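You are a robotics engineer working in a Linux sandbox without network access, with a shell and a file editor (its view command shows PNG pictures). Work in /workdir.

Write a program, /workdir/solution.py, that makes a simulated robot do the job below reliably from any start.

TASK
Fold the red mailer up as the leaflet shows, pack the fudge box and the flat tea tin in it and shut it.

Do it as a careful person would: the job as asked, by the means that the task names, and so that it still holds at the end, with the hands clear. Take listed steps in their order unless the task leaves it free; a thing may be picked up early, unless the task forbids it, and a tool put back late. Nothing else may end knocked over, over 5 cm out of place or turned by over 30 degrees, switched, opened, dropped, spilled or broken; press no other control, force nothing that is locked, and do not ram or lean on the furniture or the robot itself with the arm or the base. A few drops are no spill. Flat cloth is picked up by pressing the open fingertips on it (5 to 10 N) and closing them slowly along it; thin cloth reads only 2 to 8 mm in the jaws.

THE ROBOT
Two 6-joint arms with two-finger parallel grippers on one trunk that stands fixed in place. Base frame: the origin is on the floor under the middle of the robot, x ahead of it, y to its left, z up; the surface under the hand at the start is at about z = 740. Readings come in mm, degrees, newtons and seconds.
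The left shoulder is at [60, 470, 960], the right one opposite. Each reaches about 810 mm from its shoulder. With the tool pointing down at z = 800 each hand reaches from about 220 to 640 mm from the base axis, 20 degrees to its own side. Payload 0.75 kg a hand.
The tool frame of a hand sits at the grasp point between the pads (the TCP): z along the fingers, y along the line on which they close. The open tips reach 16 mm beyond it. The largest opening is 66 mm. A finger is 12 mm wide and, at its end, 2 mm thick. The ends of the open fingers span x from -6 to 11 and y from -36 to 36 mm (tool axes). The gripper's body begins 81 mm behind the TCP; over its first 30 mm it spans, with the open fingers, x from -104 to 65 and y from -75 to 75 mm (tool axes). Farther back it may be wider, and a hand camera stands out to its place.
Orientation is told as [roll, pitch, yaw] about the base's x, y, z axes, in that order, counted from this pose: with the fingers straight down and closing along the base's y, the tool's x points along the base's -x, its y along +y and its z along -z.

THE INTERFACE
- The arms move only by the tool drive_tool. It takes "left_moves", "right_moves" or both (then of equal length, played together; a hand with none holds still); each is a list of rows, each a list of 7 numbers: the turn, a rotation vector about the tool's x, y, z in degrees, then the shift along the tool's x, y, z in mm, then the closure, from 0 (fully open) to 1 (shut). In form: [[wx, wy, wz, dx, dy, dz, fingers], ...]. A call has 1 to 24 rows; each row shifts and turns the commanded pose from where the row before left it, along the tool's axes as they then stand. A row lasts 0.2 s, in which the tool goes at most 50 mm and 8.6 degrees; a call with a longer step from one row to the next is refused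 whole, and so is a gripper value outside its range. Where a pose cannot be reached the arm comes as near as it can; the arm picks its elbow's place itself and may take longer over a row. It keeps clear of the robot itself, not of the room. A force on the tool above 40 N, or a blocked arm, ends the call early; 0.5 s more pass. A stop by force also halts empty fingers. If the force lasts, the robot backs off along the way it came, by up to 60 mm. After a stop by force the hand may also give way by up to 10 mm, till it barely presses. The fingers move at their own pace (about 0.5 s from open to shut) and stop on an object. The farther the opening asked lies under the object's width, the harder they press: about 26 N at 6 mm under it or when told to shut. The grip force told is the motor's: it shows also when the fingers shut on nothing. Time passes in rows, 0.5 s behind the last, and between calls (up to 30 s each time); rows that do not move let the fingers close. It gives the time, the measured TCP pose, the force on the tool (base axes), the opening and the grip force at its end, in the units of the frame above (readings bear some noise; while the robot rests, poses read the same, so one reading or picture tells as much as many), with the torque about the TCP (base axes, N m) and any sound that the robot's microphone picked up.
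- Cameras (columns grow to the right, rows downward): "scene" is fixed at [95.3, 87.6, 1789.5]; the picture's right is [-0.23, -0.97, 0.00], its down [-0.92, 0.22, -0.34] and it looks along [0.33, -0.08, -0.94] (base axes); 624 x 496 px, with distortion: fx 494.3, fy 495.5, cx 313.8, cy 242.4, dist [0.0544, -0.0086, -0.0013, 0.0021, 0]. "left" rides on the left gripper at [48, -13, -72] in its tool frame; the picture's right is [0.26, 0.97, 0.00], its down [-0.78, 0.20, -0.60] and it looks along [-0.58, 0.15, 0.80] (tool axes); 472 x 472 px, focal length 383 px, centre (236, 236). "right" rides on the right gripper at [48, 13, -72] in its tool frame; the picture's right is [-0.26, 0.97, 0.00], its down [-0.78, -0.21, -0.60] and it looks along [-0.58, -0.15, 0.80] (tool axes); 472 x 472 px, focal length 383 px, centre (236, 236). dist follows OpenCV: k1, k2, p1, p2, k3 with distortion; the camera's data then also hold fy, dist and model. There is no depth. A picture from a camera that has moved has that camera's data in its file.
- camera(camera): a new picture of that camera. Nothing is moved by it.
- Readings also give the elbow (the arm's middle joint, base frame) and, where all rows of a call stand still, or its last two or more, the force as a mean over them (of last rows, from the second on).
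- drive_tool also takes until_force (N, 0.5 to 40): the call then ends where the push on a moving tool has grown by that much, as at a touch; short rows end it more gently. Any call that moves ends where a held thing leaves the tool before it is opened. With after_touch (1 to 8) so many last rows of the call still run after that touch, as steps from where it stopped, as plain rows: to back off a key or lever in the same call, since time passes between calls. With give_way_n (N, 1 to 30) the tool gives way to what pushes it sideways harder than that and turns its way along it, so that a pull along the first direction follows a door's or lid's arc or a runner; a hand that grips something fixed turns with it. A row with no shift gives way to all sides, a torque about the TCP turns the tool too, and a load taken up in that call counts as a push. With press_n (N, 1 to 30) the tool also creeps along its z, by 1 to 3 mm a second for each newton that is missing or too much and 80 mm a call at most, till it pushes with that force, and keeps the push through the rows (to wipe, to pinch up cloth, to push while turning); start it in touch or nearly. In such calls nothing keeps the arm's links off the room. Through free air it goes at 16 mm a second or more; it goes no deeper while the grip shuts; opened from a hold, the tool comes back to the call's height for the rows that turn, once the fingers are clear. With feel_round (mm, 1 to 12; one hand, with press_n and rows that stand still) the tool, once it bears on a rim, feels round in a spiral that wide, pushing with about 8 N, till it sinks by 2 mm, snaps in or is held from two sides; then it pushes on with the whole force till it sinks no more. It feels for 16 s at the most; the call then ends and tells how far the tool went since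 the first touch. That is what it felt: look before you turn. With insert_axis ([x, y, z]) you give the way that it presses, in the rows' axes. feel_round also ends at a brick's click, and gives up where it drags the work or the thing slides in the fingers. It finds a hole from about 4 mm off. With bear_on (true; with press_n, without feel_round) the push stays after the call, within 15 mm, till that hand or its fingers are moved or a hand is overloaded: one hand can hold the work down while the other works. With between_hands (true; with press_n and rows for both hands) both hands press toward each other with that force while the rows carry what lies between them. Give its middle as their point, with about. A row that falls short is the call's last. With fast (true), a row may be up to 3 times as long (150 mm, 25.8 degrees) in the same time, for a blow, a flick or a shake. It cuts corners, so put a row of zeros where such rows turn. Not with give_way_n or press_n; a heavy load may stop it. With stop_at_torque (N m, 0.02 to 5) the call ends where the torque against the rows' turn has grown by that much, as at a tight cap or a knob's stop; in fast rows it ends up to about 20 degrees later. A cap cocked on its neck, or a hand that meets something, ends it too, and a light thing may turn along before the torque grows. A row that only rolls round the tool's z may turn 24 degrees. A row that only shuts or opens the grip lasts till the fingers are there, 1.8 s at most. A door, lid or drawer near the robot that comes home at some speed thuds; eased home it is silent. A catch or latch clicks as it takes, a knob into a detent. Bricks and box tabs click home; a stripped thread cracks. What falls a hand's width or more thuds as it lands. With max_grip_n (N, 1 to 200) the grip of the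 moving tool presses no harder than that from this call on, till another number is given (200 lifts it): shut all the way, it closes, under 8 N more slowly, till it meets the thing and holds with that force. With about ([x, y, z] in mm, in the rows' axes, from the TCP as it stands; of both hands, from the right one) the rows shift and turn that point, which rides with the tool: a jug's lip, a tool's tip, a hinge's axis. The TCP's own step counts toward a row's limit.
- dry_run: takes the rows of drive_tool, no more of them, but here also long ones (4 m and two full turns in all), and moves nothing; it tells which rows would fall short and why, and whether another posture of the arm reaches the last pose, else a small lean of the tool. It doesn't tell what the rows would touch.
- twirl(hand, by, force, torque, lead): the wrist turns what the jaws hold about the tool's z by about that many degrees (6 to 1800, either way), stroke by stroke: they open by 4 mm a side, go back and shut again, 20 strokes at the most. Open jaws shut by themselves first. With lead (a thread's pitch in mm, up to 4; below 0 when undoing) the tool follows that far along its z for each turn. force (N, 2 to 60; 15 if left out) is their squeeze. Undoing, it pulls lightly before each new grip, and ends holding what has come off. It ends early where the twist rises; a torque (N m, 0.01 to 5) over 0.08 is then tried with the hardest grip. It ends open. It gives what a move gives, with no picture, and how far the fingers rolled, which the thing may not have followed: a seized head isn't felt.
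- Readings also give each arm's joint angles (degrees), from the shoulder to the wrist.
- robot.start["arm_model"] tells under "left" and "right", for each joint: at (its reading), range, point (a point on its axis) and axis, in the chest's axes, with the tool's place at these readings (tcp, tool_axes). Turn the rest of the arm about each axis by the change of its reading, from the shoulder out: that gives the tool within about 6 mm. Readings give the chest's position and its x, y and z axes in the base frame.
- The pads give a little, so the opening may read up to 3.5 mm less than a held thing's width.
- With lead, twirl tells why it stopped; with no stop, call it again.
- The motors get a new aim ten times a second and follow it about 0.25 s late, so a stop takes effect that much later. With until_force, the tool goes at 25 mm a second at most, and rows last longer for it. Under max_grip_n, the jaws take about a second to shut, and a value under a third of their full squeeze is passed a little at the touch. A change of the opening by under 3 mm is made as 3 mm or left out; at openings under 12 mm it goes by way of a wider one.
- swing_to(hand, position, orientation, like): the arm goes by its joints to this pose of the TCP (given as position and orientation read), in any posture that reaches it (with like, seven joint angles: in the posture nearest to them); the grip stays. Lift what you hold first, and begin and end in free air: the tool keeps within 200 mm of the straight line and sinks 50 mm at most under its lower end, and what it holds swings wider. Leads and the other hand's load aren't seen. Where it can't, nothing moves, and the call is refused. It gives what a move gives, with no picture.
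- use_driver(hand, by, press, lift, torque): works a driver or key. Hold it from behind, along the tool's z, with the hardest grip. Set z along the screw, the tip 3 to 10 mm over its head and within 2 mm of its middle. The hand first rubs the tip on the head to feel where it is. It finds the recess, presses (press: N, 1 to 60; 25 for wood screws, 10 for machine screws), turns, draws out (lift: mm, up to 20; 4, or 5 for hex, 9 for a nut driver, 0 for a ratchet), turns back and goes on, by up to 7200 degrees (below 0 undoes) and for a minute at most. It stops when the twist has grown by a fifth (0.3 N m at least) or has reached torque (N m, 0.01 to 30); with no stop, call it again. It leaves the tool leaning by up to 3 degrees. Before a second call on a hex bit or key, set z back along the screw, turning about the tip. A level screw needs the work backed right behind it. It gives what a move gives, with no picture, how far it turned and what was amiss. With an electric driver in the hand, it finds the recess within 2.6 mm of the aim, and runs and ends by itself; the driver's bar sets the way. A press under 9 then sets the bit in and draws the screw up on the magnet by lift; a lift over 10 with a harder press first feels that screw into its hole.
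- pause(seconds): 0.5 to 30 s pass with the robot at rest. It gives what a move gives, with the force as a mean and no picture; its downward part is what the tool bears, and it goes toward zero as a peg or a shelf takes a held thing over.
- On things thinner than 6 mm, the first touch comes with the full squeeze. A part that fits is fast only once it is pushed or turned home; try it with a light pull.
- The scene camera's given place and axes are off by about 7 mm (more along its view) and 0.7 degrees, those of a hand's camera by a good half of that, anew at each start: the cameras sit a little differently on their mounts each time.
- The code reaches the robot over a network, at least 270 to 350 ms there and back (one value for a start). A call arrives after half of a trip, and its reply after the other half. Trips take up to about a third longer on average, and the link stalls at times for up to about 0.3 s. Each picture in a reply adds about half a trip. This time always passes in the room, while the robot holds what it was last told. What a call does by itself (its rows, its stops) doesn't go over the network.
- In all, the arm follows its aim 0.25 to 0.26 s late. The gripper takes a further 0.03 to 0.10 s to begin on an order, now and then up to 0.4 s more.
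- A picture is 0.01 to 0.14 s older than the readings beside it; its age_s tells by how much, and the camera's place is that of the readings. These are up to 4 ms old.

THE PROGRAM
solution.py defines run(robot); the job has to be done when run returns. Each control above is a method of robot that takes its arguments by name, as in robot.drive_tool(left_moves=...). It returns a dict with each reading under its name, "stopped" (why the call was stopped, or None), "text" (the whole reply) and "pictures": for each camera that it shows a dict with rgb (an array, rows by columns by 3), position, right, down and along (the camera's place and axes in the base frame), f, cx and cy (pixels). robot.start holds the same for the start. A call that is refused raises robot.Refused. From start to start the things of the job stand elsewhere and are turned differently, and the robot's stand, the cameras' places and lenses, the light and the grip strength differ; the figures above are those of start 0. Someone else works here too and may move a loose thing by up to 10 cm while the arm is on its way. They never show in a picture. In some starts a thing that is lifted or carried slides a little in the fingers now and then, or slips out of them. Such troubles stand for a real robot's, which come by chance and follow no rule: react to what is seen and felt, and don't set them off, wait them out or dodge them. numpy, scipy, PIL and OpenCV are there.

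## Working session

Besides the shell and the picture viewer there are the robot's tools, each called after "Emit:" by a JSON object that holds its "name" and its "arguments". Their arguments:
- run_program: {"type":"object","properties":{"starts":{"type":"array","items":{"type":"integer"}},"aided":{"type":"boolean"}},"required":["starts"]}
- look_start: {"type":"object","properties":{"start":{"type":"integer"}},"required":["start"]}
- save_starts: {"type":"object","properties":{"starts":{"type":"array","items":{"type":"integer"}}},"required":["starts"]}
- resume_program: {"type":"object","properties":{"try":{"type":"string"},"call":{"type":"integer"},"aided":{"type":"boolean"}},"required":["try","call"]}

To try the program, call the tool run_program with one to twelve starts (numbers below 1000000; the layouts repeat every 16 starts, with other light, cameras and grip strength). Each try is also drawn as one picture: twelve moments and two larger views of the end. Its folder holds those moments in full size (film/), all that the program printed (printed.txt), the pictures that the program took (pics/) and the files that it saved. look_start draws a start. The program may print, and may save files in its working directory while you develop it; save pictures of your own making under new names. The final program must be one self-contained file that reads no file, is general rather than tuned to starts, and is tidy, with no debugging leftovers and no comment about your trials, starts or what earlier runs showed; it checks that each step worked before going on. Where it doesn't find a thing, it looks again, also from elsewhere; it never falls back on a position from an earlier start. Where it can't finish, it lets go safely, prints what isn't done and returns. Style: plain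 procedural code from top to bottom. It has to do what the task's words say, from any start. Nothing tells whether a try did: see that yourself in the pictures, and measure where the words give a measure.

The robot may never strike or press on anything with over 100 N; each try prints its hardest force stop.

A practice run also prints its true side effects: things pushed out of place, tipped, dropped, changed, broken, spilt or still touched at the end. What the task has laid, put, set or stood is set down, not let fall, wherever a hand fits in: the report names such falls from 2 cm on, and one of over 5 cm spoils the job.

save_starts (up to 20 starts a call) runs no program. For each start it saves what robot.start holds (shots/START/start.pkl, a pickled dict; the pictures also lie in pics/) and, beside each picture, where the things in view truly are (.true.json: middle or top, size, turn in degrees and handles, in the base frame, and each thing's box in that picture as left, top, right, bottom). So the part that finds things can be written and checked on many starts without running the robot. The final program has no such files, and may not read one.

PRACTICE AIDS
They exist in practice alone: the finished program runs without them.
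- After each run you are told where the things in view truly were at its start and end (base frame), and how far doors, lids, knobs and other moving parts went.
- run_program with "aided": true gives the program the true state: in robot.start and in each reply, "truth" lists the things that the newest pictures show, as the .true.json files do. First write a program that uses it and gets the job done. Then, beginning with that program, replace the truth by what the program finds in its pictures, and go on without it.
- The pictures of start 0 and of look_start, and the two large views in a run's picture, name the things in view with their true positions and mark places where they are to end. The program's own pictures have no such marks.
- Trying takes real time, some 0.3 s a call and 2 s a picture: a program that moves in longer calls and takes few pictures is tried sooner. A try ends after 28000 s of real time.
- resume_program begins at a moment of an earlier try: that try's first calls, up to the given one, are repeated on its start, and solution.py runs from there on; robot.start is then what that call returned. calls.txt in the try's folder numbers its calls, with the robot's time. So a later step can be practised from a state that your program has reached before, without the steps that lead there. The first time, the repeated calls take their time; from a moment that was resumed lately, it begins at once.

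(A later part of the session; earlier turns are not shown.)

Emit:
{"name": "resume_program", "arguments": {"try": "runs/009_start13", "call": 39, "aided": true}}

```text
start 13: the program ran to its end; ended at 154 s after 28 calls; force stops 0; side effects: none; picture: runs/017_start13/film.png
truly, at the start (base frame, mm): red mailer middle [330.0, -1.0, 741.0], turned -79.0 degrees; fudge box middle [269.0, 352.0, 748.0], turned 148.0 degrees; red mailer inside top [334.0, 0.0, 743.0], turned -79.0 degrees; flat tea tin middle [351.0, -321.0, 748.0], turned 112.0 degrees; red mailer left back ear middle [387.0, 120.0, 741.0], turned to 0.0 degrees (shut 90.0, open 0.0); red mailer left lid wing middle [468.0, 126.0, 741.0], turned to 0.0 degrees (shut 90.0, open 0.0); red mailer left inner wall middle [295.0, 177.0, 741.0], turned to -0.0 degrees (shut 90.0, open 0.0); red mailer right outer wall middle [353.0, -116.0, 741.0], turned to -0.0 degrees (shut 90.0, open 0.0); red mailer left wall top middle [301.0, 146.0, 741.0], turned to -0.0 degrees (shut 90.0, open 0.0); red mailer right wall top middle [360.0, -148.0, 741.0], turned to -0.0 degrees (shut 90.0, open 0.0); red mailer right front ear middle [274.0, -122.0, 741.0], turned to -0.0 degrees (shut 90.0, open 0.0); red mailer right inner wall middle [366.0, -179.0, 741.0], turned to -0.0 degrees (shut 90.0, open 0.0); red mailer left outer wall middle [308.0, 114.0, 741.0], turned to -0.0 degrees (shut 90.0, open 0.0); red mailer right back ear middle [429.0, -91.0, 741.0], turned to 0.0 degrees (shut 90.0, open 0.0); red mailer front wall middle [252.0, -17.0, 741.0], turned to 0.0 degrees (shut 90.0, open 0.0); red mailer back wall middle [410.0, 15.0, 741.0], turned to -0.0 degrees (shut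 90.0, open 0.0)
truly, at the end (base frame, mm): red mailer middle [289.0, -36.0, 741.0], turned -52.0 degrees; fudge box middle [269.0, 352.0, 748.0], turned 148.0 degrees; red mailer inside top [292.0, -34.0, 743.0], turned -52.0 degrees; flat tea tin middle [351.0, -321.0, 748.0], turned 112.0 degrees; red mailer lid middle [385.0, 39.0, 791.0], turned to -75.1 degrees (shut 90.0, open 0.0); red mailer tuck flap middle [444.0, 84.0, 783.0], turned to -1.4 degrees (shut 90.0, open 0.0); red mailer right inner wall middle [401.0, -179.0, 744.0], turned to 1.2 degrees (shut 90.0, open 0.0); red mailer right back ear middle [400.0, -85.0, 769.0], turned to 10.2 degrees (shut 90.0, open 0.0); red mailer right wall top middle [381.0, -154.0, 742.0], turned to 1.0 degrees (shut 90.0, open 0.0); red mailer right outer wall middle [361.0, -129.0, 742.0], turned to 0.5 degrees (shut 90.0, open 0.0); red mailer left lid wing middle [325.0, 116.0, 791.0], turned to 0.1 degrees (shut 90.0, open 0.0); red mailer back wall middle [338.0, 2.0, 769.0], turned to 69.5 degrees (shut 90.0, open 0.0); red mailer right lid wing middle [446.0, -39.0, 791.0], turned to 1.3 degrees (shut 90.0, open 0.0); red mailer right front ear middle [293.0, -169.0, 742.0], turned to 1.2 degrees (shut 90.0, open 0.0); red mailer left back ear middle [272.0, 86.0, 767.0], turned to -1.3 degrees (shut 90.0, open 0.0); red mailer left outer wall middle [217.0, 57.0, 742.0], turned to 0.4 degrees (shut 90.0, open 0.0)
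truly, parts that move: red mailer left back ear turns from 90 (shut) to 0 (open) degrees: 0 at the start, -5 to 0.1 on the way, -1.3 at the end; red mailer left lid wing turns from 90 (shut) to 0 (open) degrees: 0 at the start, 0 to 0.1 on the way, 0.1 at the end; red mailer left inner wall turns from 90 (shut) to 0 (open) degrees: -0 at the start, -0 to -0 on the way, -0 at the end; red mailer right outer wall turns from 90 (shut) to 0 (open) degrees: -0 at the start, -0 to 1.7 on the way, 0.5 at the end; red mailer left wall top turns from 90 (shut) to 0 (open) degrees: -0 at the start, -0 to -0 on the way, -0 at the end; red mailer right wall top turns from 90 (shut) to 0 (open) degrees: -0 at the start, -0 to 3.1 on the way, 1 at the end; red mailer right front ear turns from 90 (shut) to 0 (open) degrees: -0 at the start, -0 to 1.2 on the way, 1.2 at the end; red mailer right inner wall turns from 90 (shut) to 0 (open) degrees: -0 at the start, -0 to 1.8 on the way, 1.2 at the end
[42] hold l:[-39.3  81.    3.6] e[-0.4  0.1 -0.7] F[-1.  0. 17.] |  box 331 -2 742 yaw -79 tilt 0
[46] edge r:[130.5  74.3   1.4] e[-1.3 -1.7  1.4] F[12. -7.  5.] |  box 331 -2 742 yaw -79 tilt 0
[47] top r:[93.4 75.4 48.6] e[ 2.6 -0.6  0.8] F[ 5. -6. 11.] | Rbe=80 box 332 -2 742 yaw -78 tilt 0
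[48] free r:[65.1 76.2 62.7] e[ 1.2  0.2 -2.4] F[ 1. -1. -1.] | Rbe=39 box 332 -2 742 yaw -78 tilt 0
[  25.5   39.2   84.6 -124.6  -66.1  155.9] [  24.3   39.3   84.8 -121.1  -65.6  158.7]
[52] pre r:[136.3  87.9  42.1] e[ 0.7 -1.4  0.2] F[ 1. -3.  1.] | Rbe=39 box 331 0 742 yaw -78 tilt 0
[54] around r:[96.6 87.6 12.2] e[3.8 3.1 4.4] F[ 7. -5.  8.] | Rbe=39 box 331 0 742 yaw -78 tilt 0
[55] grip r:[91.  84.6  7.3] e[-1.9  0.1 -0.5] F[ 2. -4.  3.] | Rbe=38 box 332 0 742 yaw -78 tilt 0
2.0 22.0
CHECKPOINT grip call 56 clock 128.0
[57] wall 30 26 r:[89.7 64.6 19. ] e[ -4.3 -13.3  -2.7] F[-1.  0.  7.] | B=17 Rbe=29 box 305 -16 743 yaw -70 tilt 2
[58] wall 60 13 r:[92.7 54.6 23.5] e[ -2.1 -11.4  -7.7] F[-4.  5.  2.] | B=35 LID=-3 Rbe=32 box 291 -40 741 yaw -59 tilt 0
[59] wall 90 0 r:[99.7 51.1 27.7] e[ 4.7 -0.4 -6.8] F[-2.  6.  1.] | B=48 LID=-28 Rbe=41 box 291 -58 742 yaw -51 tilt 0
CHECKPOINT up call 60 clock 136.6
[61] wall 110 -10 r:[99.7 50.4 34.8] e[4.9 8.5 1.7] F[-0.  7.  4.] | B=63 LID=-52 Rbe=42 box 294 -60 745 yaw -47 tilt 2
[62] wall 130 -21 r:[100.8  46.5  33. ] e[ 6.5 13.5  4. ] F[1. 5. 4.] | B=86 LID=-82 Rbe=38 box 295 -56 746 yaw -43 tilt 3
[63] wall 150 -31 r:[99.2 34.8 21.6] e[ 5.7  9.3 -0.9] F[ 0.  3. -2.] | B=135 LID=-124 Rbe=-13 TUCK=-2 box 289 -33 742 yaw -52 tilt 1
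[64] wall 168 -40 r:[97.4 36.7 24.8] e[ 4.7 16.2 10.1] F[2. 3. 2.] | B=139 LID=-126 Lbe=-5 Rbe=-13 Rwing=5 TUCK=-2 box 290 -31 744 yaw -51 tilt 2
[65] back r:[96.1 45.8 25.1] e[ 1.1 -5.7 -9.4] F[ 1. -4.  2.] | B=93 LID=-95 Rbe=27 Rtop=3 box 295 -34 757 yaw -49 tilt 7
[66] free r:[153.6  50.5  70.4] e[-0.8 -1.  -1.2] F[-1.  3. -2.] | B=70 LID=-75 Rbe=10 box 289 -36 741 yaw -52 tilt 0
CHECKPOINT end call 67 clock 153.4
```

View /workdir/runs/017_start13/film.png

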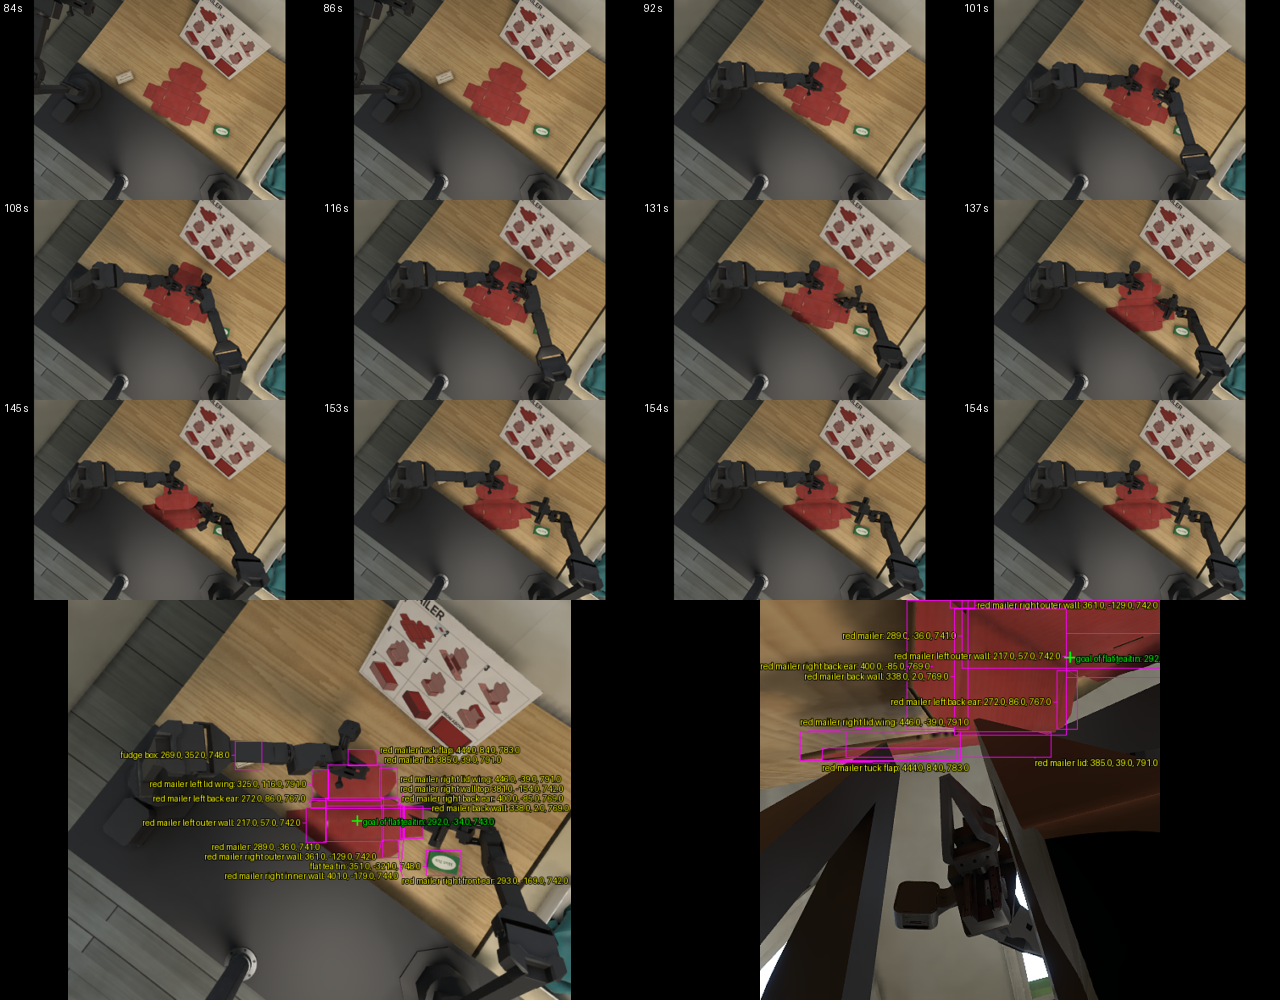

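```bash
cd /workdir && ls -la . src dev && cat src/10_core.py
```

```text
.:
total 76
drwxr-xr-x  9 agent agent  4096 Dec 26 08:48 .
drwxr-xr-x 22 root  root   4096 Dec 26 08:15 ..
drwxr-xr-x  2 agent agent  4096 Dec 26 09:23 __pycache__
drwxr-xr-x  2 agent agent  4096 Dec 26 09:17 dev
drwxr-xr-x  2 agent agent  4096 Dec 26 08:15 pics
drwxr-xr-x 19 agent agent  4096 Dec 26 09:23 runs
drwxr-xr-x 18 agent agent  4096 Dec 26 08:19 shots
-rw-r--r--  1 agent agent 38911 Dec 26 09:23 solution.py
drwxr-xr-x  2 agent agent  4096 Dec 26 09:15 src
drwxr-xr-x  3 agent agent  4096 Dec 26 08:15 start0

dev:
total 92
drwxr-xr-x 2 agent agent 4096 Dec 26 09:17 .
drwxr-xr-x 9 agent agent 4096 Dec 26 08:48 ..
-rwxr-xr-x 1 agent agent  121 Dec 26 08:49 b.sh
-rw-r--r-- 1 agent agent 1832 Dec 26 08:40 cal1.py
-rw-r--r-- 1 agent agent 2741 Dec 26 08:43 cal2.py
-rw-r--r-- 1 agent agent  465 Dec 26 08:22 e1.py
-rw-r--r-- 1 agent agent 1991 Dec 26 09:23 e10.py
-rw-r--r-- 1 agent agent 1495 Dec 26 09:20 e11.py
-rw-r--r-- 1 agent agent  907 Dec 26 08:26 e2.py
-rw-r--r-- 1 agent agent  804 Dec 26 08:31 e3.py
-rw-r--r-- 1 agent agent 1698 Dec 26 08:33 e4.py
-rw-r--r-- 1 agent agent  630 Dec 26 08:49 e5.py
-rw-r--r-- 1 agent agent 1344 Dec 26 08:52 e6.py
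-rw-r--r-- 1 agent agent 1440 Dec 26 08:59 e7.py
-rw-r--r-- 1 agent agent 1342 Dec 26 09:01 e8.py
-rw-r--r-- 1 agent agent 2009 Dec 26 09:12 e9.py
-rw-r--r-- 1 agent agent 3337 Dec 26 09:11 geo.py
-rw-r--r-- 1 agent agent 3632 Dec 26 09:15 harness.py
-rw-r--r-- 1 agent agent 1720 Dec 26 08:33 kin.py
-rw-r--r-- 1 agent agent 4064 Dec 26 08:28 lib0.py
-rw-r--r-- 1 agent agent  773 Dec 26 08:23 mont.py
-rw-r--r-- 1 agent agent 4389 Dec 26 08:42 vis0.py

src:
total 48
drwxr-xr-x 2 agent agent  4096 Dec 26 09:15 .
drwxr-xr-x 9 agent agent  4096 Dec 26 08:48 ..
-rw-r--r-- 1 agent agent 14322 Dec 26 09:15 10_core.py
-rw-r--r-- 1 agent agent 13490 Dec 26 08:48 20_blank.py
-rw-r--r-- 1 agent agent  2397 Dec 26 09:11 30_model.py
-rw-r--r-- 1 agent agent  3079 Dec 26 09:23 40_acts.py
import cv2
import numpy as np
from scipy.ndimage import gaussian_filter, map_coordinates
from scipy.spatial.transform import Rotation

# Lengths are in mm, angles in degrees, forces in N.

SIDE = {"left": 1, "right": -1}
OTHER = {"left": "right", "right": "left"}
TABLE = 740.0
UP = np.array([0.0, 0.0, 1.0])
STATE = {}


class Failed(Exception):
    """A step did not work and cannot be made good."""


# ---------------------------------------------------------------- geometry

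def unit(v):
    v = np.array(v, float)
    return v / np.linalg.norm(v)


def turn(vector):
    return Rotation.from_rotvec(vector, degrees=True).as_matrix()


def turn_of(matrix):
    return Rotation.from_matrix(matrix).as_rotvec(degrees=True)


def rot_x(a):
    c, s = np.cos(np.radians(a)), np.sin(np.radians(a))
    return np.array([[1, 0, 0], [0, c, -s], [0, s, c]])


def rot_y(a):
    c, s = np.cos(np.radians(a)), np.sin(np.radians(a))
    return np.array([[c, 0, s], [0, 1, 0], [-s, 0, c]])


def rot_z(a):
    c, s = np.cos(np.radians(a)), np.sin(np.radians(a))
    return np.array([[c, -s, 0], [s, c, 0], [0, 0, 1]])


def cos(a):
    return np.cos(np.radians(a))


def sin(a):
    return np.sin(np.radians(a))


def heading(v):
    return np.degrees(np.arctan2(v[1], v[0]))


def wrap(a, period=360):
    return (a + period / 2) % period - period / 2


def frame(z, x):
    """Tool axes with the fingers along z and the tool's x as near as can be to x."""
    z, x = unit(z), np.array(x, float)
    x = unit(x - z * (x @ z))
    return np.column_stack([x, np.cross(z, x), z])


def fit(misfit, start, spread, scales, rounds=4):
    """Least squares that heeds outliers less and less; `spread` is how far each unknown may be from `start`."""
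    start, spread = np.array(start, float), np.array(spread, float)
    x, nudges = np.zeros(len(start)), np.minimum(0.02, 0.05 / spread)
    for scale in np.repeat(scales, rounds):
        r = misfit(start + x * spread)
        slopes = np.array([(misfit(start + (x + nudge) * spread) - r) / nudge.sum() for nudge in np.diag(nudges)]).T
        weighted = slopes.T / (1 + (r / scale) ** 2) / (2 * scale) ** 2
        x = x - np.linalg.solve(weighted @ slopes + np.eye(len(x)), weighted @ r + x)
    return start + x * spread


# ---------------------------------------------------------------- the arms

FLANGE = np.array([[0.0, 0, 1], [0, 1, 0], [-1, 0, 0]])
TOOL_DOWN = np.diag([-1.0, 1, -1])
LIMITS = np.array([[-175, 175], [-104, 70], [2, 178], [-175, 175], [-105, 126], [-175, 175.0]])
FRICTION = np.array([0.16, 1.15, 0.45, 0.14, 0.17, 0.22])  # degrees that a moving joint trails its aim
STIFFNESS = np.array([2.5, 3.2, 3.2, 1.4, 2.2, 0.4])  # N m per degree
PARKED = np.array([-10.0, -10, 80, 0, 100, 0])
TIP = np.array([3.0, 0, 16])


def shoulder(hand):
    return np.array([60.0, 470 * SIDE[hand], 960])


def chain(hand, q):
    """TCP, tool axes, and a point on and the axis of each joint."""
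    s, base = SIDE[hand], shoulder(hand)
    a0 = rot_z(-s * q[0])
    a1 = a0 @ rot_y(q[1])
    a2 = a1 @ rot_y(q[2] - 90)
    a3 = a2 @ rot_x(-s * q[3])
    a4 = a3 @ rot_y(q[4])
    a5 = a4 @ rot_x(-s * q[5])
    elbow = base + a1 @ [60, 0, 300]
    wrist = elbow + 300 * a2[:, 0]
    points = np.array([base, base, elbow, wrist, wrist, wrist])
    axes = np.array([-s * UP, a0[:, 1], a1[:, 1], -s * a2[:, 0], a3[:, 1], -s * a4[:, 0]])
    return wrist + 199.7 * a5[:, 0], a5 @ FLANGE, points, axes


def forward(hand, q):
    return chain(hand, q)[:2]


def inverse(hand, p, axes, near=(0, 0, 0, 0, 60, 0)):
    """Joint angles for a TCP pose, or None where it is out of reach."""
    s, flange = SIDE[hand], axes @ FLANGE.T
    w = p - 199.7 * flange[:, 0] - shoulder(hand)
    span, upper, crook = np.linalg.norm(w), np.hypot(60, 300), np.arctan2(60, 300)
    if not 100 < span < upper + 299.5:
        return None
    at_shoulder = np.arccos((upper ** 2 + span ** 2 - 300 ** 2) / (2 * upper * span))
    at_elbow = np.arccos((upper ** 2 + 300 ** 2 - span ** 2) / (2 * upper * 300))
    lift = np.degrees(np.arctan2(np.hypot(w[0], w[1]), w[2]) - at_shoulder - crook)
    bend = np.degrees(np.pi - at_elbow + crook)
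    m = (rot_z(heading(w)) @ rot_y(lift + bend - 90)).T @ flange
    found = [np.array([-s * heading(w), lift, bend, -s * heading((-k * m[2, 0], k * m[1, 0])),
                       k * np.degrees(np.arccos(np.clip(m[0, 0], -1, 1))), -s * heading((k * m[0, 2], k * m[0, 1]))])
             for k in (1, -1)]
    return min(found, key=lambda q: np.abs(q - near)[3:].sum())


def within_limits(q, margin=2):
    return q is not None and np.all(q > LIMITS[:, 0] + margin) and np.all(q < LIMITS[:, 1] - margin)


def joint_torques(hand, q, point, force):
    _, _, points, axes = chain(hand, q)
    return (np.cross((point - points) / 1000, force) * axes).sum(1)


def sag(hand, q):
    """How far the joints settle beyond their aim under the arm's weight."""
    p, axes, points, _ = chain(hand, q)
    masses = ((0.8, 0.4 * points[0] + 0.6 * points[2]), (0.7, (points[2] + points[3]) / 2), (0.9, p - 125 * axes[:, 2]))
    out = rot_z(-SIDE[hand] * q[0])[:, 0]
    torque = sum(0.00981 * mass * (centre - points[0]) @ out for mass, centre in masses)
    return np.array([0, 1.4 + 0.22 * (torque - 7.3), 0.1, 0, 0, 0])


def read_pose(hand):
    reply = STATE["reply"]
    axes = Rotation.from_euler("xyz", reply[hand + "_orientation"], degrees=True).as_matrix() @ TOOL_DOWN
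    return np.array(reply[hand + "_position"], float), axes


def read_joints(hand):
    told = np.delete(np.array(STATE["reply"][hand + "_joint angles"], float), 2)
    q = inverse(hand, *read_pose(hand), told)
    return told if q is None or np.abs(q - told).max() > 1 else (q + told) / 2


def true_joints(hand):
    return read_joints(hand) + STATE[hand]["offset"]


def true_pose(hand):
    """Where the TCP is, going by the readings and the calibration."""
    q, (p, axes) = read_joints(hand), read_pose(hand)
    p0, axes0 = forward(hand, q)
    p1, axes1 = forward(hand, q + STATE[hand]["offset"])
    return p + p1 - p0, axes1


def true_point(hand, point=TIP):
    p, axes = true_pose(hand)
    return p + axes @ point


def wanted_pose(hand):
    return forward(hand, STATE[hand]["want"])


def opening(hand):
    return STATE["reply"][hand + "_grip_width"]


def force_on(hand):
    reply = STATE["reply"]
    return np.array(reply.get(hand + "_mean force", reply[hand + "_wrist_force"]), float)


def start_from_here(hand):
    """After a stop the robot's aim is the pose that it reads."""
    arm = STATE[hand]
    arm.update(aim=read_pose(hand), want=true_joints(hand), way=np.zeros(6), trim=np.zeros(6), push=np.zeros(3))


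def aim_for(hand):
    """The pose to command so that the soft joints come to the wanted angles and give the wanted push."""
    arm = STATE[hand]
    q = arm["want"]
    p, axes = forward(hand, q)
    load = joint_torques(hand, q, p + axes @ TIP, arm["push"]) / STIFFNESS
    return forward(hand, q - arm["offset"] - sag(hand, q) + FRICTION * arm["way"] + arm["trim"] + load)


def send(robot, aims, **options):
    """Plays lists of (position, axes, closure), one list for each hand. False if it was stopped."""
    count = len(next(iter(aims.values())))
    for first in range(0, count, 24):
        moves = {}
        for hand, poses in aims.items():
            p, axes = STATE[hand]["aim"]
            moves[hand + "_moves"] = []
            for p1, axes1, closure in poses[first:first + 24]:
                row = [*turn_of(axes.T @ axes1), *axes.T @ (p1 - p), closure]
                moves[hand + "_moves"].append([float(v) for v in row])
                p, axes = p1, axes1
            STATE[hand]["aim"] = p, axes
        STATE["reply"] = robot.drive_tool(**moves, **options)
        if STATE["reply"]["stopped"]:
            for hand in aims:
                start_from_here(hand)
            return False
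    return True


def follow(robot, paths, rest=1, **options):
    """Plays lists of (true joint angles, opening, push), one list for each hand, in step with each other."""
    aims = {hand: [] for hand in paths}
    count = max(len(path) for path in paths.values())

    def add_row():
        new = {hand: aim_for(hand) for hand in paths}
        old = {hand: aims[hand][-1][:2] if aims[hand] else STATE[hand]["aim"] for hand in paths}
        turns = {hand: turn_of(old[hand][1].T @ new[hand][1]) for hand in paths}
        parts = int(max(max(np.linalg.norm(new[h][0] - old[h][0]) / 48, np.linalg.norm(turns[h]) / 8.4) for h in paths)) + 1
        for hand in paths:
            for k in np.arange(1, parts + 1) / parts:
                aims[hand].append((old[hand][0] + k * (new[hand][0] - old[hand][0]), old[hand][1] @ turn(k * turns[hand]),
                                   float(np.clip(1 - STATE[hand]["gap"] / 66, 0, 1))))

    for i in range(count + rest):
        steps = {hand: path[min(i, len(path) - 1)] for hand, path in paths.items()}
        reverses = False
        for hand, (q, _, _) in steps.items():
            arm = STATE[hand]
            way = np.clip(arm["way"] + (q - arm["want"]) / 0.06, -1, 1)
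            reverses |= np.any((np.abs(way - arm["way"]) * FRICTION > 0.8) & (np.abs(q - arm["want"]) > 0.15))
            arm["way"] = way
        if reverses:
            add_row()
        for hand, (q, gap, push) in steps.items():
            STATE[hand].update(want=q, gap=gap, push=push)
        add_row()
    return send(robot, aims, **options)


def station(point, axes, at=TIP, gap=None, push=(0, 0, 0)):
    """A pose on the way: the tool's point `at` lies on `point`; the opening and push are those on arrival."""
    return dict(point=np.array(point, float), axes=axes, at=np.array(at, float), gap=gap, push=np.array(push, float))


def plan(routes, step=6.0, swing=6.0):
    """Joint paths through lists of stations; the hands pass their n-th stations together."""
    paths = {hand: [] for hand in routes}
    now = {hand: (STATE[hand]["want"], STATE[hand]["gap"], STATE[hand]["push"]) for hand in routes}
    for i in range(max(len(route) for route in routes.values())):
        legs, rows = {}, 1
        for hand, route in routes.items():
            goal = route[min(i, len(route) - 1)]
            p, axes = forward(hand, now[hand][0])
            start, vector = p + axes @ goal["at"], turn_of(axes.T @ goal["axes"])
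            gap = now[hand][1] if goal["gap"] is None else goal["gap"]
            legs[hand] = goal, start, axes, vector, gap
            rows = max(rows, np.linalg.norm(goal["point"] - start) / step, np.linalg.norm(vector) / swing,
                       abs(gap - now[hand][1]) / (4 * step), np.linalg.norm(goal["push"] - now[hand][2]) / 5)
        rows = int(np.ceil(rows - 0.01))
        for hand, (goal, start, axes, vector, gap) in legs.items():
            q, gap0, push0 = now[hand]
            for k in np.arange(1, rows + 1) / rows:
                turned = axes @ turn(k * vector)
                point = start + k * (goal["point"] - start)
                q = inverse(hand, point - turned @ goal["at"], turned, q)
                if not within_limits(q):
                    raise Failed(f"the {hand} arm cannot reach {np.round(point)}")
                paths[hand].append((q, gap0 + k * (gap - gap0), push0 + k * (goal["push"] - push0)))
            now[hand] = paths[hand][-1]
    return paths


def move(robot, routes, step=6.0, swing=6.0, rest=1, **options):
    return follow(robot, plan(routes, step, swing), rest, **options)


def settle(robot, hands, within=1.0, tries=3):
    """Trims the aim of free hands until their fingertips are where they are wanted."""
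    for _ in range(tries):
        paths = {}
        for hand in hands:
            arm = STATE[hand]
            p, axes = wanted_pose(hand)
            if np.linalg.norm(true_point(hand) - p - axes @ TIP) > within:
                error = arm["want"] - true_joints(hand)
                moves = np.abs(error) > [0.05, 0.08, 0.1, 0.15, 0.15, 0.3]
                arm["way"] = np.where(moves, np.sign(error), arm["way"])
                arm["trim"] = np.clip(arm["trim"] + np.where(moves, 0.8 * error, 0), -1, 1)
                paths[hand] = [(arm["want"], arm["gap"], arm["push"])]
        if not paths:
            return
        follow(robot, paths)


def joint_line(hand, q0, q1, step=40.0):
    count = 1
    while True:
        line = [q0 + (q1 - q0) * k / count for k in range(count + 1)]
        poses = [forward(hand, q) for q in line]
        if all(np.linalg.norm(a[0] - b[0]) < step and np.linalg.norm(turn_of(a[1].T @ b[1])) < 7.5
               for a, b in zip(poses, poses[1:])):
            return line[1:]
        count += max(1, count // 4)


def swing_joints(robot, goals, gap=None, step=40.0, rest=2):
    """Takes hands through free air, by their joints, through lists of joint angles."""
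    paths = {}
    for hand, postures in goals.items():
        line = [STATE[hand]["want"]]
        for q in postures:
            line += joint_line(hand, line[-1], q, step)
        line.insert(-1, 0.3 * line[-2] + 0.7 * line[-1])
        paths[hand] = [(q, STATE[hand]["gap"] if gap is None else gap, np.zeros(3)) for q in line[1:]]
        STATE[hand]["trim"] = 0.5 * STATE[hand]["trim"]
    return follow(robot, paths, rest)


def swing_to(robot, hand, q):
    """Lets the robot itself bring a free hand to a posture; its aim is known afterwards."""
    STATE[hand].update(want=q, way=np.zeros(6), trim=np.zeros(6), push=np.zeros(3))
    p, axes = aim_for(hand)
    angles = Rotation.from_matrix(axes @ TOOL_DOWN).as_euler("xyz", degrees=True)
    STATE["reply"] = robot.swing_to(hand=hand, position=p.tolist(), orientation=angles.tolist(),
                                    like=np.insert(q, 2, 0).tolist())
    STATE[hand]["aim"] = p, axes
    if STATE["reply"]["stopped"]:
        start_from_here(hand)


def take_arms(robot):
    """Parks both arms, out of the scene camera's way, at a known aim."""
    STATE["reply"] = robot.start
    for hand in SIDE:
        p, axes = read_pose(hand)
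        picture = robot.start["pictures"][hand]
        STATE[hand] = dict(offset=np.zeros(6), gap=66.0, lens=axes.T @ (picture["position"] - p),
                           view=axes.T @ camera_axes(picture))
    for hand in SIDE:
        swing_to(robot, hand, PARKED)
```

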